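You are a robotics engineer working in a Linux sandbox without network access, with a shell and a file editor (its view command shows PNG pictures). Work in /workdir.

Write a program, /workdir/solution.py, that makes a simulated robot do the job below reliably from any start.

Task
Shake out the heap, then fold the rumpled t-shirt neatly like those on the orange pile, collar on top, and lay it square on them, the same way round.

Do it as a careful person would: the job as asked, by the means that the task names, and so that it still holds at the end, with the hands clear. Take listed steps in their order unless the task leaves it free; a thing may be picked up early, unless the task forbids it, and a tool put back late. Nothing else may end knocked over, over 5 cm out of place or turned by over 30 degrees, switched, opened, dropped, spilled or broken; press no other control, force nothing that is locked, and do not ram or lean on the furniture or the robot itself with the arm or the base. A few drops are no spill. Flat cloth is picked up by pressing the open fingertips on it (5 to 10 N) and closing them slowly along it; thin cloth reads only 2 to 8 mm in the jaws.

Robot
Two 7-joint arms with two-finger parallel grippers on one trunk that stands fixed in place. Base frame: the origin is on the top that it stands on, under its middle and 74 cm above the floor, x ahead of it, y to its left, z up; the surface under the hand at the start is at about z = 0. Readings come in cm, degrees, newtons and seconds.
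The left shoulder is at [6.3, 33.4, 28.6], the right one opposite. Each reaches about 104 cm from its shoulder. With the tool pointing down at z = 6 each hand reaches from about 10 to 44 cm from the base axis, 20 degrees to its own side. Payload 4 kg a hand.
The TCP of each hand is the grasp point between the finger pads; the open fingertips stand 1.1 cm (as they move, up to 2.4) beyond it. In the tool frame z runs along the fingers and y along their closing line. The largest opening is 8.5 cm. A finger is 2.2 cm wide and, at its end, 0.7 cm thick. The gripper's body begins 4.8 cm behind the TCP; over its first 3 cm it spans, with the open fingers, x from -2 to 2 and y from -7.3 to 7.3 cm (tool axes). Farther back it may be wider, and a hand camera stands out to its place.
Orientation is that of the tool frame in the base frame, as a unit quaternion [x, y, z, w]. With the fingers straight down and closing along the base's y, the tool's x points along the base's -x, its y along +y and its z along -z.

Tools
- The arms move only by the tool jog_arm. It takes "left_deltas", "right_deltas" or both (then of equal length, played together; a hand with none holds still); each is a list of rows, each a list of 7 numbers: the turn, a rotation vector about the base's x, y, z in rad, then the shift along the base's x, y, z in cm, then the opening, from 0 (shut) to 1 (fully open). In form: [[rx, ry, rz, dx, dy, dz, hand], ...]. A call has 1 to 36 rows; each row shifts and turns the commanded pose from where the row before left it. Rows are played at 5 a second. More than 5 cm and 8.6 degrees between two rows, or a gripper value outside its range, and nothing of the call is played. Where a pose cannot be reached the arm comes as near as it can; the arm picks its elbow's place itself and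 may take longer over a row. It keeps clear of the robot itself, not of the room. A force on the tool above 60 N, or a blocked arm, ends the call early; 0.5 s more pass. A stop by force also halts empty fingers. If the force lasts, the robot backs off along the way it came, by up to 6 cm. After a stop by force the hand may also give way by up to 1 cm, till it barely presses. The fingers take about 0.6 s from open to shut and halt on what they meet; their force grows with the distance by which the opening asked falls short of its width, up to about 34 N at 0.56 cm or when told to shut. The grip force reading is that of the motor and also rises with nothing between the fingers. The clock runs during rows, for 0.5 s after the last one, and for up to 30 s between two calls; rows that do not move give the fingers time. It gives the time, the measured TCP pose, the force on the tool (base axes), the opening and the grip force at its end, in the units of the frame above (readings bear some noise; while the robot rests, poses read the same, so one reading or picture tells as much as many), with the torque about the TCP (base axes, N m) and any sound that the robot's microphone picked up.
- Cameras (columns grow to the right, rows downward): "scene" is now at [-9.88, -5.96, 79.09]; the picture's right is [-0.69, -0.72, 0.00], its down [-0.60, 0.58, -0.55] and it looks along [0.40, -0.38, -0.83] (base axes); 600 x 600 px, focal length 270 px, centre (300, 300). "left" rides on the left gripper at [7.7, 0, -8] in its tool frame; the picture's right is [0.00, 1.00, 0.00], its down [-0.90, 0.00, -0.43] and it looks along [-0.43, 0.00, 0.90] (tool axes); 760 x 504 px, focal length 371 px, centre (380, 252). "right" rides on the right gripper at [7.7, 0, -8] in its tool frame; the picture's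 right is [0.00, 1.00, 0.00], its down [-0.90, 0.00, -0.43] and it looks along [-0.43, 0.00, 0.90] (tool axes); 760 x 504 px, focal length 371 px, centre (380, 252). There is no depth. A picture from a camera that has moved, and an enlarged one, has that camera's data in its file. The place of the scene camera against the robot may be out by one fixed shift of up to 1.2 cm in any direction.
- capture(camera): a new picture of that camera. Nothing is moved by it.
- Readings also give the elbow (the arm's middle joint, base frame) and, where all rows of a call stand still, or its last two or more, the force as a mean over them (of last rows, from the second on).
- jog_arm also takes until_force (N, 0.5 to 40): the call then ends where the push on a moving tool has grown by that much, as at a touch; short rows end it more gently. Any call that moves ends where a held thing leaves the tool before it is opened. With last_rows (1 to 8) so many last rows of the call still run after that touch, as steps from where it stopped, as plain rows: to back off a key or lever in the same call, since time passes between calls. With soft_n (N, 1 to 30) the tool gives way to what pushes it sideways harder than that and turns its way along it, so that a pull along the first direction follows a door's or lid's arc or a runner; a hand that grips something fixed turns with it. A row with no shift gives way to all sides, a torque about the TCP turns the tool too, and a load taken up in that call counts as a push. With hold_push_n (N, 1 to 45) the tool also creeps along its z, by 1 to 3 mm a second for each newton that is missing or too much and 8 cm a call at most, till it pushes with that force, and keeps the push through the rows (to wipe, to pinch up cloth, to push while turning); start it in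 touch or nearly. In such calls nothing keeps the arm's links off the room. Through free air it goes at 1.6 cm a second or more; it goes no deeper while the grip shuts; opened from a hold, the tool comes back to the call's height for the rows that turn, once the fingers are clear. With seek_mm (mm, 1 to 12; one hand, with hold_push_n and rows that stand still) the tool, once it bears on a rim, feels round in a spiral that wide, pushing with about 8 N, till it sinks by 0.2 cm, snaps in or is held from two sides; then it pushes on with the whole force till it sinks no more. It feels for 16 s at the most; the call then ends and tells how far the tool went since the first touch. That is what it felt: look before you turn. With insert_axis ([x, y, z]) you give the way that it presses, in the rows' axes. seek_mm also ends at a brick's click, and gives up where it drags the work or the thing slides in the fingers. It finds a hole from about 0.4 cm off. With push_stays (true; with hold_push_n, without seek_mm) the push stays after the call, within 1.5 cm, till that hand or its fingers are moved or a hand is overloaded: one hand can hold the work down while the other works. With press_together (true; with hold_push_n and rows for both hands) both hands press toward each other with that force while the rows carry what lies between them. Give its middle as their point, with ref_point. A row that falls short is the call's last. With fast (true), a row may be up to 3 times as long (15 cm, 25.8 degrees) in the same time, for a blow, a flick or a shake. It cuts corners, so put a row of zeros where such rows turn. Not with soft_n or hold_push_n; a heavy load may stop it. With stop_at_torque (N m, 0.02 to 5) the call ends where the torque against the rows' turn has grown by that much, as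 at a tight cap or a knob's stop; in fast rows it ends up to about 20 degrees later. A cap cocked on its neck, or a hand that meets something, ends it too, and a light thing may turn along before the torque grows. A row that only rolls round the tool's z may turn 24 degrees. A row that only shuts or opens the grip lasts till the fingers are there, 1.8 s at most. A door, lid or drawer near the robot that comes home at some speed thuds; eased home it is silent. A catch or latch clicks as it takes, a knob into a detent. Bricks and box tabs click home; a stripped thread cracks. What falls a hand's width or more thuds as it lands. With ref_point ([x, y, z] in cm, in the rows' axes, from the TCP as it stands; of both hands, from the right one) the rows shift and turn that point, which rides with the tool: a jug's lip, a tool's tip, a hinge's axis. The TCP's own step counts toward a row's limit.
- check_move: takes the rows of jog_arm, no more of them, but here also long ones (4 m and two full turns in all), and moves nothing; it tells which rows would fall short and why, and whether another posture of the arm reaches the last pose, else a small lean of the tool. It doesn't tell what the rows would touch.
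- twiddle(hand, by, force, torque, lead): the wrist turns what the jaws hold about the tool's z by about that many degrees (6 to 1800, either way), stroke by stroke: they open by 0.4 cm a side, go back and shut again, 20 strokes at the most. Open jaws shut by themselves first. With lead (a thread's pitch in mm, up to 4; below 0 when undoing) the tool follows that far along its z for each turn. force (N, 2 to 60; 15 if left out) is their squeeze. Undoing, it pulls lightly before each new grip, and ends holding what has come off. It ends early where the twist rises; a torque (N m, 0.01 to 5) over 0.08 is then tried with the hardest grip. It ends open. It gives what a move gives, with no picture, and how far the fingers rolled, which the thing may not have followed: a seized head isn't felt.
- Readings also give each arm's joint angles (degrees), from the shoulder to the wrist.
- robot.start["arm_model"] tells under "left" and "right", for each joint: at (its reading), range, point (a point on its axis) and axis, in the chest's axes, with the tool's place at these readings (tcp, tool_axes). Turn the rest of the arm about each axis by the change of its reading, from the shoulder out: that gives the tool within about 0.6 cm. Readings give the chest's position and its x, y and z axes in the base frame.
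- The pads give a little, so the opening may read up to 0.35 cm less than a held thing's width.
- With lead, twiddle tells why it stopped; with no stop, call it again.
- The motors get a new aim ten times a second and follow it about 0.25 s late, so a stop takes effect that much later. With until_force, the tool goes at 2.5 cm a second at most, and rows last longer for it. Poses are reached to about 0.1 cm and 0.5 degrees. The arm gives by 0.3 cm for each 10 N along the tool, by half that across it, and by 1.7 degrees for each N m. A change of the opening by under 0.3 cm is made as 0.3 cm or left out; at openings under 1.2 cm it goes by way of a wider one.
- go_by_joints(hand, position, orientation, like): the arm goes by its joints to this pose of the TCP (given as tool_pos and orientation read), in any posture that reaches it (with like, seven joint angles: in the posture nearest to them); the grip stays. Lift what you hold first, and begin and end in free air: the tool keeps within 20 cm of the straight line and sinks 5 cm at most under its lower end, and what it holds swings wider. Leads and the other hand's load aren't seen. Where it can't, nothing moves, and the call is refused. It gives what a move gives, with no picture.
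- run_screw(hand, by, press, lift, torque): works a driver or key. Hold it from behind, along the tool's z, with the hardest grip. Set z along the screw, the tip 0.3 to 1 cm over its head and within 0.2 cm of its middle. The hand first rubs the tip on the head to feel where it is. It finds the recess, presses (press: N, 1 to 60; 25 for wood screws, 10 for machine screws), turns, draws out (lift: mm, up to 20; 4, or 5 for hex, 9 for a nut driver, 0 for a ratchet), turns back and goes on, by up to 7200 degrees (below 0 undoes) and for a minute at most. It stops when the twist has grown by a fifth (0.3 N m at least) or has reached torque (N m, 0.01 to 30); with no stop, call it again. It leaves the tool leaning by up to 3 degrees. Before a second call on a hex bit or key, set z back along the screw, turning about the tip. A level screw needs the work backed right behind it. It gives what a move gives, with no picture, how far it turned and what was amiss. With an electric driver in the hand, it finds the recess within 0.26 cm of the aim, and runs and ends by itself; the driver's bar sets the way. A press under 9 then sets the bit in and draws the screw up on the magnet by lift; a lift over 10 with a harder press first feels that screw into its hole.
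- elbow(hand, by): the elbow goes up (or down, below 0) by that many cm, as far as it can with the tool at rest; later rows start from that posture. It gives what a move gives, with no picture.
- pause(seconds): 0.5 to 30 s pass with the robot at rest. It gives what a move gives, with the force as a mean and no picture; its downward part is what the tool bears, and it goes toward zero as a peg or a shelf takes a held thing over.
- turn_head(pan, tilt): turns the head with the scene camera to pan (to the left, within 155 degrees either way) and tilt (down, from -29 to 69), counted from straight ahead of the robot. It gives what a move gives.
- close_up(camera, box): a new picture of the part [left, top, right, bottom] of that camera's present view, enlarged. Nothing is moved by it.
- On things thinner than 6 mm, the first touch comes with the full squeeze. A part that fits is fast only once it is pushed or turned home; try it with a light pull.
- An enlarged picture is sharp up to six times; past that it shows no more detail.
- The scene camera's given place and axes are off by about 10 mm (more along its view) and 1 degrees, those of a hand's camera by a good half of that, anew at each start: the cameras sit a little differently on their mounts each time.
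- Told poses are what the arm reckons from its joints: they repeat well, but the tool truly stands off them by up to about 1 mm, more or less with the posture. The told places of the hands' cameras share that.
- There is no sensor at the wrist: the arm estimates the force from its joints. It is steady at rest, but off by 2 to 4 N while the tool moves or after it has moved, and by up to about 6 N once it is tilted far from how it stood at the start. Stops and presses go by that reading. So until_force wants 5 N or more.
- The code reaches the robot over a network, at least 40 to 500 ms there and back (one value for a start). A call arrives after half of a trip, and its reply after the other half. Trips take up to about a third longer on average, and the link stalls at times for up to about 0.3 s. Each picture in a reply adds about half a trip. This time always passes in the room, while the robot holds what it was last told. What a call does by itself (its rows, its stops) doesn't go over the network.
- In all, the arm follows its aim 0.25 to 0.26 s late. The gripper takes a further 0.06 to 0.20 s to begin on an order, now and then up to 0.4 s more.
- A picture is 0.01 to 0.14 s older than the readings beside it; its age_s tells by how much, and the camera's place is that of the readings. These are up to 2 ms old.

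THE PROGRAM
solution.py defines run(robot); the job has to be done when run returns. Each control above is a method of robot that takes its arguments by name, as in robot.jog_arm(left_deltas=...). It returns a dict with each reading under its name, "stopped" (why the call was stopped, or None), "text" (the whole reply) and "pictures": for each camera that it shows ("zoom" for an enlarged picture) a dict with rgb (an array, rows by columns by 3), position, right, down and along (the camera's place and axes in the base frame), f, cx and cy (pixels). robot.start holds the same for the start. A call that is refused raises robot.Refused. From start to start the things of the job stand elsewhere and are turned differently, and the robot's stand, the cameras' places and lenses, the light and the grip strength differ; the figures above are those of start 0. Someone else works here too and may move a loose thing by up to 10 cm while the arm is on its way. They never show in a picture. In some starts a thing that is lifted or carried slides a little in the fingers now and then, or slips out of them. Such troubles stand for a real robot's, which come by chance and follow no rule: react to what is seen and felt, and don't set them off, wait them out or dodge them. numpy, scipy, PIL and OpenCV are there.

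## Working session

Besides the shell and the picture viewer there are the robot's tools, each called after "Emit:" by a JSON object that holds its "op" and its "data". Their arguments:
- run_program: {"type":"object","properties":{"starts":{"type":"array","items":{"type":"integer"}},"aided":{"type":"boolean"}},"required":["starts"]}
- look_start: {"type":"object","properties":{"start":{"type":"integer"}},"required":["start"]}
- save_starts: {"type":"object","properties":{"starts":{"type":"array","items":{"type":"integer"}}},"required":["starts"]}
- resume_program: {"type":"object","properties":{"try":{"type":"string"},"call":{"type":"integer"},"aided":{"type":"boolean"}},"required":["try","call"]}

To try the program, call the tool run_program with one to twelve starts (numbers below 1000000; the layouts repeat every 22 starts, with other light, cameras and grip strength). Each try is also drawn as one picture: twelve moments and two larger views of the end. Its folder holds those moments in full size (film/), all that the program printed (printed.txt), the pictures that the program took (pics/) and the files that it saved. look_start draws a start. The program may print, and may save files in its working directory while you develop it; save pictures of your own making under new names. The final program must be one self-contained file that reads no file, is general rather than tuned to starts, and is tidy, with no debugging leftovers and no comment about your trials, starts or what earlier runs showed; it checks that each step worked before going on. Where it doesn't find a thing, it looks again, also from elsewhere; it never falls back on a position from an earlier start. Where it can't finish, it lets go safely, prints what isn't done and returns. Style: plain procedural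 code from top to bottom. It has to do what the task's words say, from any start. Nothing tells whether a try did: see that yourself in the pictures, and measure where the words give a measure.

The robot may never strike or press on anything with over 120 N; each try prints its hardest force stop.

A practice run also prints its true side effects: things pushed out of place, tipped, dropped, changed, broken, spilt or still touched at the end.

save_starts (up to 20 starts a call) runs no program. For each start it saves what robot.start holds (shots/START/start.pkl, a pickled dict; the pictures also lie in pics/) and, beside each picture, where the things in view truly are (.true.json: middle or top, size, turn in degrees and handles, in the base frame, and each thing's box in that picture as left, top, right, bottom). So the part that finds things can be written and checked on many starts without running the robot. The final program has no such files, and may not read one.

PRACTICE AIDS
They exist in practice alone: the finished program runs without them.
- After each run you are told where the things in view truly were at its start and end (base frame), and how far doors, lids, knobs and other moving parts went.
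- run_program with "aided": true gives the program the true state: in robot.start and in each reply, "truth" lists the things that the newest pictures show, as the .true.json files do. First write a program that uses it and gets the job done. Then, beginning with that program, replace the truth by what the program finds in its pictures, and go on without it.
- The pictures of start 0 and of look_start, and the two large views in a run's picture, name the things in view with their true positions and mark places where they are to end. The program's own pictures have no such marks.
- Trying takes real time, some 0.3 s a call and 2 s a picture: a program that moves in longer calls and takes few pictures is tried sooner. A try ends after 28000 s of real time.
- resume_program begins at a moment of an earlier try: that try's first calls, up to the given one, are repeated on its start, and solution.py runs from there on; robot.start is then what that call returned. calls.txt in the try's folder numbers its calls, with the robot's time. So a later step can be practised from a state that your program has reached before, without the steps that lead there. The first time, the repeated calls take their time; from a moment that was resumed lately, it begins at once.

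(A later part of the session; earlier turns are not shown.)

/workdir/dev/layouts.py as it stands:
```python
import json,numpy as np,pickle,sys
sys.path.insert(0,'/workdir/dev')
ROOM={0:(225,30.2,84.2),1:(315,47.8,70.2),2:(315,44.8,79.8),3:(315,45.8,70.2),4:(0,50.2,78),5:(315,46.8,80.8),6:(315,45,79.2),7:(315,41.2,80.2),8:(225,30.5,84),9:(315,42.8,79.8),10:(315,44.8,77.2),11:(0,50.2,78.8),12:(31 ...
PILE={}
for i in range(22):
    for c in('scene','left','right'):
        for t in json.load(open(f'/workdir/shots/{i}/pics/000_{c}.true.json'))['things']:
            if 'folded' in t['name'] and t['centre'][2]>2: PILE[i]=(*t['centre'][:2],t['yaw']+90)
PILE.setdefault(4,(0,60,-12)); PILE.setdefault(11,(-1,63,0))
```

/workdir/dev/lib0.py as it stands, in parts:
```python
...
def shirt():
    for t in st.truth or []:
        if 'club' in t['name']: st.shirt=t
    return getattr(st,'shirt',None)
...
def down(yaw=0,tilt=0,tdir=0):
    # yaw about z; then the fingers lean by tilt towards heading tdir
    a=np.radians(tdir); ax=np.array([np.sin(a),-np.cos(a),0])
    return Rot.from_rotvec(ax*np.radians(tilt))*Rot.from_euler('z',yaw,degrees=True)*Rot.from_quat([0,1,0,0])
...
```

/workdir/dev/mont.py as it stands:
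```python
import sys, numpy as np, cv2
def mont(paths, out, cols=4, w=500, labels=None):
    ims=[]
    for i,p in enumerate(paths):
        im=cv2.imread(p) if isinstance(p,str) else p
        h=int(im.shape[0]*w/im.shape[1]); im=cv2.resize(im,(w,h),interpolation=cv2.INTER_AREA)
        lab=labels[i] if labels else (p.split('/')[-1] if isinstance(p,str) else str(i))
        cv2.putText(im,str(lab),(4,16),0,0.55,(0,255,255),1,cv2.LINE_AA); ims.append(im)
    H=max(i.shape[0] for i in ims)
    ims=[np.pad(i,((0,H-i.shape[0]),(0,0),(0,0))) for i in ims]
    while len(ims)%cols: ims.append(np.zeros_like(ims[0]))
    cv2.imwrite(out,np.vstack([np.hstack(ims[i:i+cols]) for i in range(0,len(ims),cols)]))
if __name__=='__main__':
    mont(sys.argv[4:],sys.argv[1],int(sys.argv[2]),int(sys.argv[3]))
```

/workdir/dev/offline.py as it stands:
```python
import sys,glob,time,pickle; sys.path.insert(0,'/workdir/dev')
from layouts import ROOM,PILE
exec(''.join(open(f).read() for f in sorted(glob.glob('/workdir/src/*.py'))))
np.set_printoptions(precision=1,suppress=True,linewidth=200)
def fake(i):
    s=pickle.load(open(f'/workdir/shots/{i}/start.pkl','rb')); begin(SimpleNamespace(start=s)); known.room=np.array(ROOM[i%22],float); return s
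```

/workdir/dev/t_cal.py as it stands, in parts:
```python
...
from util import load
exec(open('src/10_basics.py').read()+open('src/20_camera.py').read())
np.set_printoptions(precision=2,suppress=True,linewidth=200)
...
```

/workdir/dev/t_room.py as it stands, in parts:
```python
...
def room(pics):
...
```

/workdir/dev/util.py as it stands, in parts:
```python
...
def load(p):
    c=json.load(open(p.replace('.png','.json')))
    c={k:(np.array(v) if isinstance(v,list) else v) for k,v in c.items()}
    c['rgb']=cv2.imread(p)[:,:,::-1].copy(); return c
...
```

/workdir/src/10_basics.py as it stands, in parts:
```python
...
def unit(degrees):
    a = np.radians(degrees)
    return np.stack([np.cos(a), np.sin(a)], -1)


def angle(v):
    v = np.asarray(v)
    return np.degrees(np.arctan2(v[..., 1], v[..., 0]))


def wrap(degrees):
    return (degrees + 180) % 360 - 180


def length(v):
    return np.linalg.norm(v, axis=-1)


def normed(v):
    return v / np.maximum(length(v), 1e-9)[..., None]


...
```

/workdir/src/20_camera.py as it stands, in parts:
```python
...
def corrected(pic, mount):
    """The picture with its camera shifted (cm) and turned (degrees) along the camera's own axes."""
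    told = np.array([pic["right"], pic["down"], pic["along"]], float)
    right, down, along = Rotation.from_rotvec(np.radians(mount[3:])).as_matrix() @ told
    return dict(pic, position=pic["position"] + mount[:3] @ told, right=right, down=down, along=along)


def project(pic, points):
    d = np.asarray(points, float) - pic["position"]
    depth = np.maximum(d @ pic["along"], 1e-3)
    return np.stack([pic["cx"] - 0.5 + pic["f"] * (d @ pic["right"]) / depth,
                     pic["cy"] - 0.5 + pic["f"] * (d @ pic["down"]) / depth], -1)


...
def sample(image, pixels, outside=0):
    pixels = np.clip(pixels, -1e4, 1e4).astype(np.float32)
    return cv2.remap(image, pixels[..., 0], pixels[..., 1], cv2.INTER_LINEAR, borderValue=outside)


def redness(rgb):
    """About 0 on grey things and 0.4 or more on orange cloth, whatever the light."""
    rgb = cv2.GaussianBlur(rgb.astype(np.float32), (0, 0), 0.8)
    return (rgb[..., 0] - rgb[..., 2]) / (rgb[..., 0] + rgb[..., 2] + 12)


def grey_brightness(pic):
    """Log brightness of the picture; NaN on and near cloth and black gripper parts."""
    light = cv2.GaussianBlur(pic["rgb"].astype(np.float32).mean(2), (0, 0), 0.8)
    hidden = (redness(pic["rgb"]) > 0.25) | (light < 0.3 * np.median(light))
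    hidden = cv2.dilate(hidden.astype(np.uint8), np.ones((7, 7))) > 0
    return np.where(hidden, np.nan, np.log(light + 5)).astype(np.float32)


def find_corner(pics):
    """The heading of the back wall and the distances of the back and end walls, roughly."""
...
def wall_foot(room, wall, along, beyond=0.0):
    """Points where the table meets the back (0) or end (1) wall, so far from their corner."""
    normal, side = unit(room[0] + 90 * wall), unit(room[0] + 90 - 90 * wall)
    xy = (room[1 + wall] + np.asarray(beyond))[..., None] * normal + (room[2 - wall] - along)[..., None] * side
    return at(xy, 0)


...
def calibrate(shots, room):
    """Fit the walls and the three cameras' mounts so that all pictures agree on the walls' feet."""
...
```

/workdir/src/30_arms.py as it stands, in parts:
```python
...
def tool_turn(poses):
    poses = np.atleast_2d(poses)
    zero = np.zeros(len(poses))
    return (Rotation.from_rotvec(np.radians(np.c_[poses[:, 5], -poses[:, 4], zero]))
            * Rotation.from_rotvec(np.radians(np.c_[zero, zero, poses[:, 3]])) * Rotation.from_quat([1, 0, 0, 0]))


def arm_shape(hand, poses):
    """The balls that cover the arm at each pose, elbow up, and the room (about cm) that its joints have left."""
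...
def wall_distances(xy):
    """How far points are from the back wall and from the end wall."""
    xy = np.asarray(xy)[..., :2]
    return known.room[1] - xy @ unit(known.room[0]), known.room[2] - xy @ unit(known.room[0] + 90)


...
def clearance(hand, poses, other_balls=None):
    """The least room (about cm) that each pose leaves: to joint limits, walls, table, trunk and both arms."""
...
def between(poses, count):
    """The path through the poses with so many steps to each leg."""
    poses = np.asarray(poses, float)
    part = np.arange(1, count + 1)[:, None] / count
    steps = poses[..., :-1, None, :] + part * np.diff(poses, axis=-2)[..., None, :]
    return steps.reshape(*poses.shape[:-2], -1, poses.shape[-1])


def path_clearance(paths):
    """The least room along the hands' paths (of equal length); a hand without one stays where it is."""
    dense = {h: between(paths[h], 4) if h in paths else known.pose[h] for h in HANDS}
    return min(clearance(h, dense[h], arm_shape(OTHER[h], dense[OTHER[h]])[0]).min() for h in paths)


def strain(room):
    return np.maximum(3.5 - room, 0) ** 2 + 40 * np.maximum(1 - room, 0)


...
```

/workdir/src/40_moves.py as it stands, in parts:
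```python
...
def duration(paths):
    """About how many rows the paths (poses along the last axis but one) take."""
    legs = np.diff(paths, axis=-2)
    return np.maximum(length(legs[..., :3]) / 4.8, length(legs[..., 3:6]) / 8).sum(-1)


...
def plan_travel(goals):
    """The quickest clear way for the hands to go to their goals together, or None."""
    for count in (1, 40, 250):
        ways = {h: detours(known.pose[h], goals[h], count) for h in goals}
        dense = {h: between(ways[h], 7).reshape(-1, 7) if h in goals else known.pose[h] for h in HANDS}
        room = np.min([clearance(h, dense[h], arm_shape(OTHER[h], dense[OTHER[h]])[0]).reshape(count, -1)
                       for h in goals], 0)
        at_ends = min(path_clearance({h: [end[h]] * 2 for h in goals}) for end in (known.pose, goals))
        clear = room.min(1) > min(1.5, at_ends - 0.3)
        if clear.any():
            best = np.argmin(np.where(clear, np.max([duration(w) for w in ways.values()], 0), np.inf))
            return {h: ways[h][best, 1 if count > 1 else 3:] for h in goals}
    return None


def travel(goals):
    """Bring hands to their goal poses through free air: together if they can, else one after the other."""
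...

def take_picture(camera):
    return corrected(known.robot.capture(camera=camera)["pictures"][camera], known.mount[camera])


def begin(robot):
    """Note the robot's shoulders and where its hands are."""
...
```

```bash
cd /workdir; python3 - <<'E'
import re
s=open('src/40_moves.py').read()
s=s.replace('''        at_ends = min(path_clearance({h: [end[h]] * 2 for h in goals}) for end in (known.pose, goals))
        clear = room.min(1) > min(1.5, at_ends - 0.3)
''','''        first, last = (path_clearance({h: [end[h]] * 2 for h in goals}) for end in (known.pose, goals))
        needed = np.interp(np.arange(21), [0, 7, 13, 20], np.minimum([first - 0.3, 1.5, 1.5, last - 0.3], 1.5))
        clear = (room > needed).all(1)
''')
s=s.replace('''def take_picture(camera):
    return corrected(known.robot.capture(camera=camera)["pictures"][camera], known.mount[camera])


''','')
open('src/40_moves.py','w').write(s)
s=open('src/20_camera.py').read()
s=s.replace('''    """Log brightness of the picture; NaN on and near cloth and black gripper parts."""''','''    """Log brightness of the picture; NaN on and near cloth and the robot."""''')
s=s.replace('''(light < 0.3 * np.median(light))
''','''pic["robot"]
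''')
open('src/20_camera.py','w').write(s)
E
cat > src/50_looking.py <<'E'
# ---------------------------------------------------------------- looking

PIXEL = 0.25  # cm, in plan views
CAMERA_PLACE = np.array([7.7, 0.0, -8.0])
CAMERA_SIGHT = np.array([-0.2, 0.0, 0.98])  # the middle of what the fingers leave free of a hand camera's view


def with_robot(pic, camera):
    """The picture with a mask of what the robot may hide in it."""
    trunk = np.c_[np.linspace(0, -5, 12), np.zeros(12), np.linspace(2, 60, 12), np.full(12, 5.5)]
    balls = [trunk]
    for hand in HANDS:
        shape = np.c_[arm_shape(hand, known.pose[hand])[0][0], RADII]
        own = len(HAND_BALLS) if hand == camera else 0
        joints = [shape[len(HAND_BALLS) - 2], shape[len(HAND_BALLS) - 1], [*known.reading[hand + "_elbow"], 7.5],
                  shape[-2], shape[-1]]
        balls += [shape[own:len(HAND_BALLS)], between(joints[2:] if own else joints, 8)]
    balls = np.vstack(balls)
    depth = (balls[:, :3] - pic["position"]) @ pic["along"]
    balls, depth = balls[depth > balls[:, 3] + 2], depth[depth > balls[:, 3] + 2]
    rim = normed(np.cross(balls[:, None, :3] - pic["position"], at(unit(np.arange(0, 360, 20)), 0) @ [
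        pic["right"], pic["down"], pic["along"]]))
    mask = np.zeros(pic["rgb"].shape[:2], np.uint8)
    for outline in project(pic, balls[:, None, :3] + (balls[:, None, 3:] + 0.4) * rim):
        cv2.fillConvexPoly(mask, np.clip(outline, -8000, 8000).astype(np.int32), 1)
    if camera != "scene":
        half = known.pose[camera][6] / 2
        to_camera = np.array([[0, 1, 0], [-0.903, 0, -0.43], [-0.43, 0, 0.903]]) * 1.0
        for side in (1, -1):
            finger = [[x, side * y, z] for x in (-1.6, 1.6) for y, z in
                      ((half - 0.5, 3), (half + 1.5, 3), (half + 3.5, -2), (8, -5), (0, -5), (half - 0.5, -3.5))]
            seen = (finger - CAMERA_PLACE) @ to_camera.T
            outline = [pic["cx"], pic["cy"]] + pic["f"] * seen[:, :2] / seen[:, 2:]
            cv2.fillConvexPoly(mask, cv2.convexHull(outline.astype(np.int32)), 1)
    return dict(pic, robot=(mask > 0) & (redness(pic["rgb"]) < 0.3))


def take_picture(camera, points=None):
    """A new picture; of the scene camera, the part that holds the points can be had enlarged."""
    if points is None:
        pic = known.robot.capture(camera=camera)["pictures"][camera]
    else:
        pixels = project(known.scene, points)
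        middle, size = (pixels.min(0) + pixels.max(0)) / 2, min(np.ptp(pixels, axis=0).max() / 2 + 4, 299)
        middle = np.clip(middle, size, 600 - size)
        box = [int(v) for v in (*(middle - size), *(middle + size))]
        pic = known.robot.close_up(camera=camera, box=box)["pictures"]["zoom"]
    return with_robot(corrected(pic, known.mount[camera]), camera)


def plan_view(pic, middle, size, z):
    """The picture as seen from straight above at the height z: its colours, their places, what is cloth or seen."""
    steps = np.arange(-size / 2, size / 2, PIXEL)
    xy = np.stack(np.meshgrid(steps, steps), -1) + np.asarray(middle)[:2]
    pixels = project(pic, at(xy, z))
    rgb = sample(pic["rgb"], pixels)
    seen = sample((~pic["robot"]).astype(np.uint8), pixels) > 0
    cloth = seen & (sample(redness(pic["rgb"]), pixels) > 0.33)
    return SimpleNamespace(rgb=rgb, xy=xy, seen=seen, cloth=cloth, pic=pic, z=z)


def disc(radius):
    size = 2 * int(round(radius / PIXEL)) + 1
    return cv2.getStructuringElement(cv2.MORPH_ELLIPSE, (size, size))


def blobs(mask, least=15):
    """The mask's patches of at least so many square cm, holes filled, the largest first."""
    mask = cv2.morphologyEx(mask.astype(np.uint8), cv2.MORPH_CLOSE, disc(0.5))
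    outlines = sorted(cv2.findContours(mask, cv2.RETR_EXTERNAL, cv2.CHAIN_APPROX_NONE)[0], key=cv2.contourArea)
    return [cv2.drawContours(np.zeros_like(mask), [o], 0, 1, -1) > 0
            for o in outlines[::-1] if cv2.contourArea(o) * PIXEL ** 2 >= least]


def viewing_pose(hand, target, distance, not_yaws=(), slant=0.06, beside=None):
    """A pose from which the hand's camera sees the target; slant is the cost of a degree off straight down."""
    heading = angle(target[:2] - known.shoulder[hand][:2])
    poses = np.array([[0, 0, 0, heading + roll, *lean, FULL_OPENING] for roll in range(-150, 151, 20)
                      for lean in LEANS[length(LEANS) < 60]])
    axes = tool_turn(poses).as_matrix()
    sight = axes @ CAMERA_SIGHT
    poses[:, :3] = target - distance * sight - axes @ CAMERA_PLACE
    other = arm_shape(OTHER[hand], known.pose[OTHER[hand]] if beside is None else beside)[0]
    cost = (strain(clearance(hand, poses, other) - 1) + slant * np.degrees(np.arccos(-sight[:, 2]))
            + 0.1 * duration(np.stack([0 * poses + known.pose[hand], poses], 1)))
    for yaw in not_yaws:
        cost += 0.2 * np.maximum(70 - abs(wrap(poses[:, 3] - yaw)), 0)
    return poses[cost.argmin()]


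def aim_head(target):
    d = np.asarray(target) - known.scene["position"]
    known.reading = known.robot.turn_head(pan=float(angle(d)),
                                          tilt=float(min(angle([length(d[:2]), -d[2]]), 65)))
    known.scene = take_picture("scene")


def survey():
    """Find the walls and set the cameras right against each other. Gives the pictures that were taken."""
    shots = [(camera, with_robot(pic, camera)) for camera, pic in known.robot.start["pictures"].items()]
    known.scene = dict(shots)["scene"]
    known.room = find_corner([pic for _, pic in shots])
    yaws = {h: [known.pose[h][3]] for h in HANDS}
    for along in (20, 35):
        goals = {}
        for hand in HANDS:
            side = wall_distances(known.shoulder[hand])[1] > wall_distances(known.shoulder[OTHER[hand]])[1]
            target = wall_foot(known.room, 0, along + 30.0 * side, -16.0)
            goals[hand] = viewing_pose(hand, target, 45, yaws[hand], 0.02, goals.get(OTHER[hand]))
            yaws[hand].append(goals[hand][3])
        travel(goals)
        shots += [(hand, take_picture(hand)) for hand in HANDS]
        aim_head(at((wall_foot(known.room, 0, 0.0)[:2] * (0.7 if along == 20 else 0.25) + [10, 0]), 0))
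        shots.append(("scene", known.scene))
    known.room, known.mount = calibrate(shots, known.room)
    known.scene = corrected(known.scene, known.mount["scene"])
    return [(camera, corrected(pic, known.mount[camera])) for camera, pic in shots]


E
cat > dev/devtools.py <<'E'
# practice-only wrapper: logs calls and the true state
import time as _time, pickle as _pickle, os as _os, traceback as _tb
np.set_printoptions(precision=1,suppress=True,linewidth=220)
DEV=SimpleNamespace(f=open('log.txt','a'),t0=_time.time(),n=0,shirt=None,truth=None,k=0)
def log(*a): print(*a,file=DEV.f,flush=True)
def _note(r):
    if r.get('truth'):
        DEV.truth=r['truth']
        for t in r['truth']:
            if 'club' in t['name']: DEV.shirt=t
def own(i): return np.array(DEV.shirt['own_corners'][i])
def save_state():
    d={k:v for k,v in vars(known).items() if k not in('robot',)}
    _pickle.dump(d,open(f'state_{DEV.n}.pkl','wb')); log('## state saved at call',DEV.n)
def load_state(robot,path):
    vars(known).update(_pickle.load(open(path,'rb'))); known.robot=robot; DEV.n=int(path.split('_')[-1][:-4])
def keep(name,img):
    DEV.k+=1; cv2.imwrite(f'dbg_{DEV.n:03d}_{name}.png',np.ascontiguousarray(img[...,::-1]) if img.ndim==3 else img)
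class Logged:
    def __init__(s,r): s.r=r; s.start=r.start; s.Refused=r.Refused; _note(r.start)
    def __getattr__(s,name):
        def f(**k):
            t=_time.time(); r=getattr(s.r,name)(**k); _note(r); DEV.n+=1
            if 'left_tool_pos' in r:
                extra=[l[:230] for l in r['text'].split('\n') if not l.startswith(('left_','right_','chest','head','time','left joints','right joints','stop'))]
                rows=len(k.get('left_deltas',k.get('right_deltas',[])))
                o=' '.join(f"{h[0].upper()}{np.array(r[h+'_tool_pos'])} y{known.pose[h][3]:.0f} l{known.pose[h][4]:.0f},{known.pose[h][5]:.0f} w{r[h+'_width']} F{np.array(r[h+'_force'])}" for h in HANDS if h+'_deltas' in k or not rows)
                log(f"[{DEV.n} {name}{rows} t={r['time']} wall={_time.time()-t:.0f}/{_time.time()-DEV.t0:.0f}]",o,r['stopped'] or '',extra or '')
                for h in HANDS:
                    e=length(arm_shape(h,known.pose[h])[0][0][-5]-r[h+'_elbow'])
                    if e>10 and h+'_deltas' in k: log('      ELBOW',h,'off by',round(e),r[h+'_joint angles'])
                if DEV.shirt and DEV.shirt!=getattr(DEV,'last',None): DEV.last=t=DEV.shirt; log('      own',t['own_corners'],'neck',t['neck'],'open',t['lies_open'],'top',t['top_z'])
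            else: log(f'[{DEV.n} {name} {k if name!="check_move" else r["text"]}]')
            return r
        return f
E
cat > dev/mk.sh <<'E'
#!/bin/bash
# practice build: sources + logging + an experiment
cd /workdir; cat $(ls src/*.py | grep -v 99_) dev/devtools.py $1 > solution.py; python3 -m py_compile solution.py && echo built; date
E
chmod +x dev/mk.sh
cat > dev/e1.py <<'E'
def run(robot):
    begin(Logged(robot))
    shots=survey(); log('room',known.room,known.mount)
    _pickle.dump((shots,known.room,known.mount),open('shots.pkl','wb'))
E
dev/mk.sh dev/e1.py
python3 - <<'E'
exec(open('/workdir/dev/offline.py').read())
from mont import mont
ims=[]
for i in range(24):
    s=fake(i); P=[with_robot(p,c) for c,p in s['pictures'].items()]
    print(i,find_corner(P),end='; ')
    if i in(11,13):
        for p in P: im=p['rgb'][...,::-1].copy(); im[p['robot'],1]=255; ims.append(im)
mont(ims,'view/a.png',6,300)
E
```

```text
built
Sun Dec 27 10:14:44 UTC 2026
0 [225.   30.5  84. ]; 1 [315.   47.5  69.5]; 2 [315.  45.  77.]; 3 [315.   45.   70.5]; 4 [359.   50.5  77.5]; 5 [315.   46.5  80. ]; 6 [314.   45.5  78.5]; 7 [315.  41.  80.]; 8 [226.   31.   83.5]; 9 [315.   42.5  80. ]; 10 [315.  45.  80.]; 11 [ 0. 50. 44.]; 12 [315.  45.  70.]; 13 [315.   44.5  39. ]; 14 [226.  30.  84.]; 15 [315.   44.   78.5]; 16 [315.   44.5  79.5]; 17 [315.  45.  75.]; 18 [223.   29.5  41.5]; 19 [315.   45.   79.5]; 20 [315.   45.5  36.5]; 21 [316.   45.5  78.5]; 22 [225.   30.5  85. ]; 23 [316.  46.  70.]; 
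```

View /workdir/view/a.png

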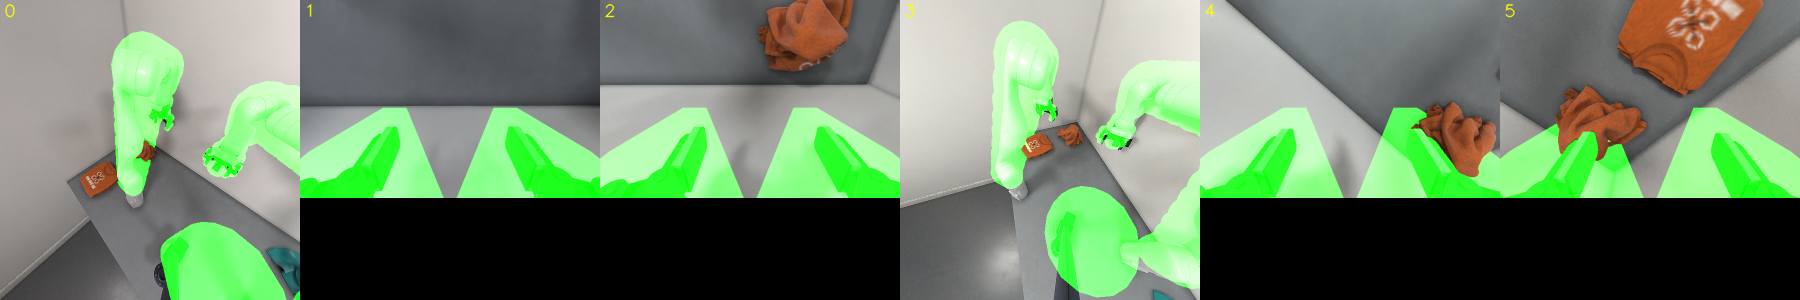

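```bash
cd /workdir; ls; ls src dev runs; wc -l src/*.py dev/*.py; cat src/10_basics.py src/20_camera.py
```

```text
__pycache__
dev
pics
runs
shots
solution.py
src
start0
view
dev:
__pycache__
devtools.py
e1.py
kin.py
layouts.py
lib0.py
lib1.py
mk.sh
mont.py
offline.py
t_cal.py
t_fit.py
t_room.py
util.py

runs:
002_start1
004_start1
005_start0
005_start1
005_start4
005_start5
005_start7
005_start8
006_start1
006_start5
007_start5

src:
10_basics.py
20_camera.py
30_arms.py
40_moves.py
50_looking.py
   46 src/10_basics.py
  107 src/20_camera.py
  164 src/30_arms.py
  112 src/40_moves.py
  119 src/50_looking.py
   35 dev/devtools.py
    4 dev/e1.py
   14 dev/kin.py
    9 dev/layouts.py
   53 dev/lib0.py
   81 dev/lib1.py
   14 dev/mont.py
    6 dev/offline.py
   16 dev/t_cal.py
   24 dev/t_fit.py
   34 dev/t_room.py
   22 dev/util.py
  860 total
import cv2
import numpy as np
from scipy.optimize import least_squares
from scipy.spatial.transform import Rotation
from types import SimpleNamespace

HANDS = ("left", "right")
OTHER = {"left": "right", "right": "left"}
UP = np.array([0.0, 0.0, 1.0])

# What the program knows so far: the robot, its last reading, the room, the pile and the cameras' mounts.
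known = SimpleNamespace()


class Failed(Exception):
    """A step did not work."""


def unit(degrees):
    a = np.radians(degrees)
    return np.stack([np.cos(a), np.sin(a)], -1)


def angle(v):
    v = np.asarray(v)
    return np.degrees(np.arctan2(v[..., 1], v[..., 0]))


def wrap(degrees):
    return (degrees + 180) % 360 - 180


def length(v):
    return np.linalg.norm(v, axis=-1)


def normed(v):
    return v / np.maximum(length(v), 1e-9)[..., None]


def at(xy, z):
    """Points of the table's plan, raised to the height z."""
    xy = np.asarray(xy, float)[..., :2]
    return np.concatenate([xy, np.broadcast_to(z, xy.shape[:-1])[..., None]], -1)


# ---------------------------------------------------------------- cameras and the room

def corrected(pic, mount):
    """The picture with its camera shifted (cm) and turned (degrees) along the camera's own axes."""
    told = np.array([pic["right"], pic["down"], pic["along"]], float)
    right, down, along = Rotation.from_rotvec(np.radians(mount[3:])).as_matrix() @ told
    return dict(pic, position=pic["position"] + mount[:3] @ told, right=right, down=down, along=along)


def project(pic, points):
    d = np.asarray(points, float) - pic["position"]
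    depth = np.maximum(d @ pic["along"], 1e-3)
    return np.stack([pic["cx"] - 0.5 + pic["f"] * (d @ pic["right"]) / depth,
                     pic["cy"] - 0.5 + pic["f"] * (d @ pic["down"]) / depth], -1)


def ray(pic, pixels):
    pixels = np.asarray(pixels, float) + 0.5
    return (pic["along"] + (pixels[..., :1] - pic["cx"]) / pic["f"] * pic["right"]
            + (pixels[..., 1:] - pic["cy"]) / pic["f"] * pic["down"])


def sample(image, pixels, outside=0):
    pixels = np.clip(pixels, -1e4, 1e4).astype(np.float32)
    return cv2.remap(image, pixels[..., 0], pixels[..., 1], cv2.INTER_LINEAR, borderValue=outside)


def redness(rgb):
    """About 0 on grey things and 0.4 or more on orange cloth, whatever the light."""
    rgb = cv2.GaussianBlur(rgb.astype(np.float32), (0, 0), 0.8)
    return (rgb[..., 0] - rgb[..., 2]) / (rgb[..., 0] + rgb[..., 2] + 12)


def grey_brightness(pic):
    """Log brightness of the picture; NaN on and near cloth and the robot."""
    light = cv2.GaussianBlur(pic["rgb"].astype(np.float32).mean(2), (0, 0), 0.8)
    hidden = (redness(pic["rgb"]) > 0.25) | pic["robot"]
    hidden = cv2.dilate(hidden.astype(np.uint8), np.ones((7, 7))) > 0
    return np.where(hidden, np.nan, np.log(light + 5)).astype(np.float32)


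def find_corner(pics):
    """The heading of the back wall and the distances of the back and end walls, roughly."""
    grid = np.stack(np.meshgrid(*[np.arange(-110, 110, 0.5)] * 2), -1)
    votes = []
    for pic in pics:
        plan = sample(grey_brightness(pic), project(pic, at(grid, 0)), np.nan)
        dy, dx = np.gradient(cv2.GaussianBlur(plan, (0, 0), 1.0), 0.5)
        edge = np.hypot(dx, dy) > 0.03
        votes.append(np.c_[grid[edge], angle(np.c_[dx[edge], dy[edge]]), np.minimum(np.hypot(dx, dy)[edge], 0.15)])
    votes = np.vstack(votes)
    distances = np.arange(15, 110, 0.5)
    lines = []
    for heading in range(360):
        v = votes[abs(wrap(votes[:, 2] - heading)) < 6]
        weight = np.histogram(v[:, :2] @ unit(heading), distances, weights=v[:, 3])[0]
        weight = np.convolve(weight, [1, 2, 3, 3, 3, 2, 1], "same")
        lines.append((weight.max(), distances[weight.argmax()]))
    lines = np.array(lines)
    heading = int(np.argmax(lines[:, 0] * np.roll(lines[:, 0], -90)))
    return np.array([heading, lines[heading, 1], lines[(heading + 90) % 360, 1]])


def wall_foot(room, wall, along, beyond=0.0):
    """Points where the table meets the back (0) or end (1) wall, so far from their corner."""
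    normal, side = unit(room[0] + 90 * wall), unit(room[0] + 90 - 90 * wall)
    xy = (room[1 + wall] + np.asarray(beyond))[..., None] * normal + (room[2 - wall] - along)[..., None] * side
    return at(xy, 0)


def edge_pixels(pic, light, room, wall, reach):
    """Pixels within reach (cm) of a wall's foot at which the dark table gives way to the light wall."""
    along = np.arange(2.0, (130, 62)[wall], 1.0)
    beyond = np.arange(-reach - 1, reach + 1, 0.05)
    pixels = project(pic, wall_foot(room, wall, along[:, None], beyond[None]))
    rise = np.gradient(cv2.GaussianBlur(sample(light, pixels, np.nan), (0, 0), 2.5, sigmaY=0.01), 0.05, axis=1)
    rise = np.nan_to_num(rise, nan=-1)[:, 16:-16]
    best = rise.argmax(1)
    rows = np.flatnonzero((rise.max(1) > 0.2) & (best > 0) & (best < rise.shape[1] - 1))
    return pixels[rows, best[rows] + 16]


def calibrate(shots, room):
    """Fit the walls and the three cameras' mounts so that all pictures agree on the walls' feet."""
    cameras = ("scene",) + HANDS
    spread = np.array([[0.9] * 3 + [0.7] * 3, [0.4] * 3 + [0.4] * 3, [0.4] * 3 + [0.4] * 3])
    lights = [grey_brightness(pic) for _, pic in shots]
    x = np.r_[room, np.zeros(18)]

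    def views(x):
        return [corrected(pic, x[3:].reshape(3, 6)[cameras.index(name)]) for name, pic in shots]

    def misfit(x, edges):
        pics, out = views(x), [x[3:] / spread.ravel()]
        for shot, wall, pixels in edges:
            ends = wall_foot(x, wall, np.array([0.0, 50.0])) - pics[shot]["position"]
            off = normed(ray(pics[shot], pixels)) @ normed(np.cross(*ends)) / 0.004
            out.append(off / np.sqrt(1 + (off / 2) ** 2))
        return np.concatenate(out)

    for reach in (5, 2.5, 1.2):
        edges = [(i, wall, edge_pixels(pic, lights[i], x, wall, reach))
                 for i, pic in enumerate(views(x)) for wall in (0, 1)]
        x = least_squares(misfit, x, args=([e for e in edges if len(e[2]) > 6],), max_nfev=25).x
    return x[:3], dict(zip(cameras, x[3:].reshape(3, 6)))
```

```bash
cd /workdir; cat src/30_arms.py src/40_moves.py
```

```text
# ---------------------------------------------------------------- the arms' geometry
# A pose is [x, y, z, yaw, lean x, lean y, opening]: yaw is the heading of the hand's camera side, the lean is
# how far (degrees) and which way the fingers point off straight down, and the opening is in cm.

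UPPER_ARM, FOREARM, HAND = 42.1, 31.4, 31.0
FULL_OPENING = 8.5
# Balls (x, y, z, radius) in the tool's frame that cover the hand; the first four open with the fingers.
HAND_BALLS = np.array([[0, 0.3, 1.0, 1.2], [0, -0.3, 1.0, 1.2], [0, 1.5, -2.5, 1.7], [0, -1.5, -2.5, 1.7],
                       [0, 5.2, -7, 2.0], [0, -5.2, -7, 2.0], [0, 0, -9, 4.0], [8.3, 0, -9.2, 3.0],
                       [5, 2.7, -15.5, 2.6], [5, -2.7, -15.5, 2.6], [0, 0, -15, 4.5], [0, 0, -23, 5.2],
                       [0, 0, -HAND, 7.0]])
RADII = np.r_[HAND_BALLS[:, 3], 6.0, 6.0, 7.5, 6.5, 6.5, 6.5, 5.0]
LEANS = np.vstack([[0, 0]] + [tilt * unit(np.arange(0, 360, 360 / n)) for tilt, n in
                              ((10, 8), (20, 12), (30, 16), (42, 16), (55, 16), (70, 20), (85, 20))])


def tool_turn(poses):
    poses = np.atleast_2d(poses)
    zero = np.zeros(len(poses))
    return (Rotation.from_rotvec(np.radians(np.c_[poses[:, 5], -poses[:, 4], zero]))
            * Rotation.from_rotvec(np.radians(np.c_[zero, zero, poses[:, 3]])) * Rotation.from_quat([1, 0, 0, 0]))


def arm_shape(hand, poses):
    """The balls that cover the arm at each pose, elbow up, and the room (about cm) that its joints have left."""
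    poses = np.atleast_2d(poses)
    axes, shoulder = tool_turn(poses).as_matrix(), known.shoulder[hand]
    local = np.tile(HAND_BALLS[:, :3], (len(poses), 1, 1))
    local[:, :4, 1] += np.sign(HAND_BALLS[:4, 1]) * poses[:, 6:] / 2
    balls = poses[:, None, :3] + local @ axes.transpose(0, 2, 1)
    wrist = balls[:, -1]
    span, out = length(wrist - shoulder), normed(wrist - shoulder)
    cos = np.clip((UPPER_ARM ** 2 + span ** 2 - FOREARM ** 2) / (2 * UPPER_ARM * span), -1, 1)[:, None]
    elbow = shoulder + UPPER_ARM * (cos * out + np.sqrt(1 - cos ** 2) * normed(UP - out[:, 2:] * out))
    forearm = normed(wrist - elbow)
    bend = np.degrees(np.arccos(np.clip((forearm * axes[:, :, 2]).sum(1), -1, 1)))
    hinge = np.cross(forearm, axes[:, :, 2])
    heading = angle(out)
    roll = angle(np.c_[-(hinge * axes[:, :, 1]).sum(1), (hinge * axes[:, :, 0]).sum(1)])
    roll = poses[:, 3] - heading + wrap(roll - poses[:, 3] + heading)
    joints = np.minimum.reduce([72.5 - span, span - 25, (114 - bend) / 3, (bend - 12) / 3, (166 - abs(roll)) / 5,
                                length(wrist[:, :2] - shoulder[:2]) - 12, (135 - abs(heading)) / 5])
    links = [wrist + (elbow - wrist) * k for k in (1 / 3, 2 / 3, 1)]
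    links += [elbow + (shoulder - elbow) * k for k in (1 / 3, 2 / 3, 1)] + [0 * elbow + shoulder - 9 * UP]
    return np.concatenate([balls, np.stack(links, 1)], 1), joints


def wall_distances(xy):
    """How far points are from the back wall and from the end wall."""
    xy = np.asarray(xy)[..., :2]
    return known.room[1] - xy @ unit(known.room[0]), known.room[2] - xy @ unit(known.room[0] + 90)


def gaps(balls, radii, others, other_radii):
    d = balls[..., :, None, :] - others[..., None, :, :]
    return (np.sqrt(np.einsum("...i,...i", d, d)) - radii[:, None] - other_radii).min((-1, -2))


def clearance(hand, poses, other_balls=None):
    """The least room (about cm) that each pose leaves: to joint limits, walls, table, trunk and both arms."""
    balls, joints = arm_shape(hand, poses)
    moving, radii, n = balls[:, :-3], RADII[:-3], len(HAND_BALLS)
    walls = np.minimum(*wall_distances(moving)) - radii
    trunk = np.hypot(np.maximum(abs(moving[..., 0] + 2) - 4, 0), moving[..., 1]) - 5 - radii
    table = (moving[..., 2] - radii)[:, 4:] - 1
    if other_balls is None:
        other_balls = known.shoulder[OTHER[hand]] - [[0, 0, -12], [0, 0, 0], [0, 0, 9]]
    return np.minimum.reduce([joints, walls.min(1), trunk.min(1), table.min(1),
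                              gaps(balls[:, :n], RADII[:n], balls[:, -3:], RADII[-3:]),
                              gaps(balls[:, 4:-3], RADII[4:-3], other_balls[..., -16:, :],
                                   RADII[-16:][-other_balls.shape[-2]:]) - 1])


def between(poses, count):
    """The path through the poses with so many steps to each leg."""
    poses = np.asarray(poses, float)
    part = np.arange(1, count + 1)[:, None] / count
    steps = poses[..., :-1, None, :] + part * np.diff(poses, axis=-2)[..., None, :]
    return steps.reshape(*poses.shape[:-2], -1, poses.shape[-1])


def path_clearance(paths):
    """The least room along the hands' paths (of equal length); a hand without one stays where it is."""
    dense = {h: between(paths[h], 4) if h in paths else known.pose[h] for h in HANDS}
    return min(clearance(h, dense[h], arm_shape(OTHER[h], dense[OTHER[h]])[0]).min() for h in paths)


def strain(room):
    return np.maximum(3.5 - room, 0) ** 2 + 40 * np.maximum(1 - room, 0)


def best_leans(hand, points, yaws, opening, first_lean, other_path):
    """For the best of the yaws: (cost, poses) through the points, leaning only as far as it needs.

    first_lean is the lean that the path has to start with, or None for one that sets both fingertips level.
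    With the hand leaning, the points are kept at the fingertips, which is where the cloth is held.
    """
    best = (np.inf, None)
    others = None if other_path is None else arm_shape(OTHER[hand], other_path)[0]
    for yaw, extra in yaws:
        first = np.arange(-40, 41, 10)[:, None] * unit(yaw) if first_lean is None else np.array([first_lean])
        leans = np.vstack([first, LEANS[length(LEANS) < 45 + 1.5 * max(points[:, 2].max() - 15, 0)]])
        change = 0.12 * length(leans[:, None] - leans[None]) + 0.002 * length(leans[:, None] - leans[None]) ** 2
        total, came, stages = None, [], []
        for i, point in enumerate(points):
            poses = np.c_[np.tile([*point, yaw], (len(leans), 1)), leans, np.full(len(leans), opening)]
            poses[:, :3] = hand_point(poses)
            cost = strain(clearance(hand, poses, None if others is None else others[i])) + 0.02 * length(leans)
            if i == 0:
                total = np.where(np.arange(len(leans)) < len(first), cost + 0.06 * length(leans), np.inf)
            else:
                came.append((total + change).argmin(1))
                total = (total + change).min(1) + cost
            stages.append(poses)
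        chain = [int(total.argmin())]
        for step in came[::-1]:
            chain.insert(0, step[chain[0]])
        if total.min() + extra < best[0]:
            best = total.min() + extra, np.array([stage[k] for stage, k in zip(stages, chain)])
    return best


def finger_length(opening):
    """How far the fingertips stand beyond the TCP."""
    return np.minimum(np.sqrt(5.71 ** 2 - (np.asarray(opening) / 2 - 0.49) ** 2) - 3.2, 2.45)


def hand_point(tip_poses):
    """Where the TCP is when the fingertips are at the pose's point; leaning tips stand on their lower edge."""
    tip_poses = np.atleast_2d(tip_poses)
    axes = tool_turn(tip_poses).as_matrix()
    return (tip_poses[:, :3] - finger_length(tip_poses[:, 6:]) * axes[:, :, 2]
            + 0.9 * abs(axes[:, 2, :1]) * UP)


def yaw_choices(hand, point, closing, slack):
    """(yaw, cost) for each way to have the fingers close within slack degrees of a heading."""
    heading = angle(point[:2] - known.shoulder[hand][:2])
    yaws = []
    for off in np.arange(-slack, slack + 1, 15 if slack < 60 else 30):
        for side in (90, -90):
            yaw = heading + wrap(closing + off + side - heading)
            if abs(yaw - heading) < 165:
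                yaws.append((yaw, 0.08 * abs(off) * (slack < 90) + 0.015 * abs(yaw - known.pose[hand][3])))
    return yaws


def plan_strokes(points, closing=None, opening=0.0, slack=15):
    """(cost, poses) for one or both hands' fingertips to run through their points together.

    With closing (a heading for each hand) the first point is a pinch; without, the hands go on from where they are.
    """
    paths, costs = {}, {}
    for hand in (list(points) * 2)[:2 * len(points) - 1]:
        other, now = OTHER[hand], known.pose[hand]
        beside = paths.get(other) if other in points else np.tile(known.pose[other], (len(points[hand]), 1))
        if closing is None:
            yaws, first_lean = [(now[3], 0)], now[4:6]
        else:
            yaws, first_lean = yaw_choices(hand, points[hand][0], closing[hand], slack), None
        costs[hand], paths[hand] = best_leans(hand, np.asarray(points[hand], float), yaws, opening, first_lean, beside)
    return sum(costs.values()), paths


# ---------------------------------------------------------------- moving

def measured_pose(hand, near_yaw):
    turn = Rotation.from_quat(known.reading[hand + "_orientation"])
    fingers = turn.apply(UP)
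    lean = normed(fingers[:2]) * np.degrees(np.arccos(np.clip(-fingers[2], -1, 1)))
    yaw = angle((Rotation.from_rotvec(np.radians([-lean[1], lean[0], 0])) * turn).apply([1, 0, 0]))
    return np.array([*known.reading[hand + "_tool_pos"], near_yaw + wrap(yaw - near_yaw), *lean,
                     min(known.reading[hand + "_width"], FULL_OPENING)])


def fingertips(hand):
    pose = known.pose[hand]
    return 2 * pose[:3] - hand_point(pose)[0]


def play(paths, step=4.8, **options):
    """Play the hands' lists of poses together, in rows of at most step cm. True if they were carried out."""
    turn = 24.0 if options.get("fast") else 8.0
    legs = {h: np.vstack([known.pose[h], path]) for h, path in paths.items()}
    counts = np.max([np.maximum(length(np.diff(leg[:, :3], axis=0)) / step, length(np.diff(leg[:, 3:6], axis=0)) / turn)
                     for leg in legs.values()], 0)
    counts = np.maximum(np.ceil(counts - 1e-6), 1).astype(int)
    dense = {h: np.vstack([leg[:1]] + [between(leg[i:i + 2], n) for i, n in enumerate(counts)])
             for h, leg in legs.items()}
    for first in range(0, counts.sum(), 36):
        rows = {}
        for hand in paths:
            poses = dense[hand][first:first + 37]
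            turns = tool_turn(poses)
            rows[hand + "_deltas"] = np.c_[(turns[1:] * turns[:-1].inv()).as_rotvec(), np.diff(poses[:, :3], axis=0),
                                           np.clip(poses[1:, 6] / FULL_OPENING, 0, 1)].tolist()
            known.pose[hand] = poses[-1].copy()
        known.reading = known.robot.jog_arm(**rows, **options)
        if known.reading["stopped"] or "out of reach" in known.reading["text"]:
            for hand in paths:
                known.pose[hand][:6] = measured_pose(hand, known.pose[hand][3])[:6]
            return False
    return True


def duration(paths):
    """About how many rows the paths (poses along the last axis but one) take."""
    legs = np.diff(paths, axis=-2)
    return np.maximum(length(legs[..., :3]) / 4.8, length(legs[..., 3:6]) / 8).sum(-1)


def detours(start, goal, count):
    """The straight way from pose to pose and random ways round, each through two poses in between."""
    rng = np.random.default_rng(count)
    ways = np.tile(start + np.array([[0], [1 / 3], [2 / 3], [1]]) * (goal - start), (count, 1, 1))
    size = np.linspace(0, 1, count)[:, None, None]
    part = np.sort(rng.random((count, 2, 1)), 1)
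    ways[1:, 1:3, 3:6] = (start + part * (goal - start))[1:, :, 3:6]
    ways[:, 1:3, :3] += size * (rng.normal(0, 11, (count, 1, 3)) + rng.normal(0, 5, (count, 2, 3)))
    ways[:, 1:3, 4:6] += size * rng.normal(0, 10, (count, 1, 2))
    ways[:, 1:3, 2] = np.maximum(ways[:, 1:3, 2], min(start[2], goal[2]))
    return ways


def plan_travel(goals):
    """The quickest clear way for the hands to go to their goals together, or None."""
    for count in (1, 40, 250):
        ways = {h: detours(known.pose[h], goals[h], count) for h in goals}
        dense = {h: between(ways[h], 7).reshape(-1, 7) if h in goals else known.pose[h] for h in HANDS}
        room = np.min([clearance(h, dense[h], arm_shape(OTHER[h], dense[OTHER[h]])[0]).reshape(count, -1)
                       for h in goals], 0)
        first, last = (path_clearance({h: [end[h]] * 2 for h in goals}) for end in (known.pose, goals))
        needed = np.interp(np.arange(21), [0, 7, 13, 20], np.minimum([first - 0.3, 1.5, 1.5, last - 0.3], 1.5))
        clear = (room > needed).all(1)
        if clear.any():
            best = np.argmin(np.where(clear, np.max([duration(w) for w in ways.values()], 0), np.inf))
            return {h: ways[h][best, 1 if count > 1 else 3:] for h in goals}
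    return None


def travel(goals):
    """Bring hands to their goal poses through free air: together if they can, else one after the other."""
    way = plan_travel(goals)
    if way is None and len(goals) == 2:
        first = next((h for h in HANDS if path_clearance({h: [goals[h]] * 2}) > 0 and plan_travel({h: goals[h]})), None)
        if first:
            travel({first: goals[first]})
            return travel({OTHER[first]: goals[OTHER[first]]})
    if way is None:
        raise Failed("no clear way for the hands")
    if not play(way):
        raise Failed("a hand was held up on its way")


def changed(pose, shift=(0, 0, 0), opening=None):
    """The pose, shifted and with another opening."""
    pose = np.array(pose, float)
    pose[..., :3] += shift
    if opening is not None:
        pose[..., 6] = opening
    return pose


def begin(robot):
    """Note the robot's shoulders and where its hands are."""
    known.robot, known.reading = robot, robot.start
    chest, model = np.array(robot.start["chest position"]), robot.start["arm_model"]
    known.shoulder = {h: chest + [*model[h]["point"][0][:2], model[h]["point"][1][2]] for h in HANDS}
    known.pose = {}
    for hand in HANDS:
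        heading = angle(robot.start[hand + "_tool_pos"] - known.shoulder[hand])
        roll = robot.start[hand + "_joint angles"][6] * model[hand]["axis"][6][2]
        known.pose[hand] = measured_pose(hand, heading + np.sign(roll) * min(abs(roll), 180))
    known.mount = {camera: np.zeros(6) for camera in ("scene",) + HANDS}
```

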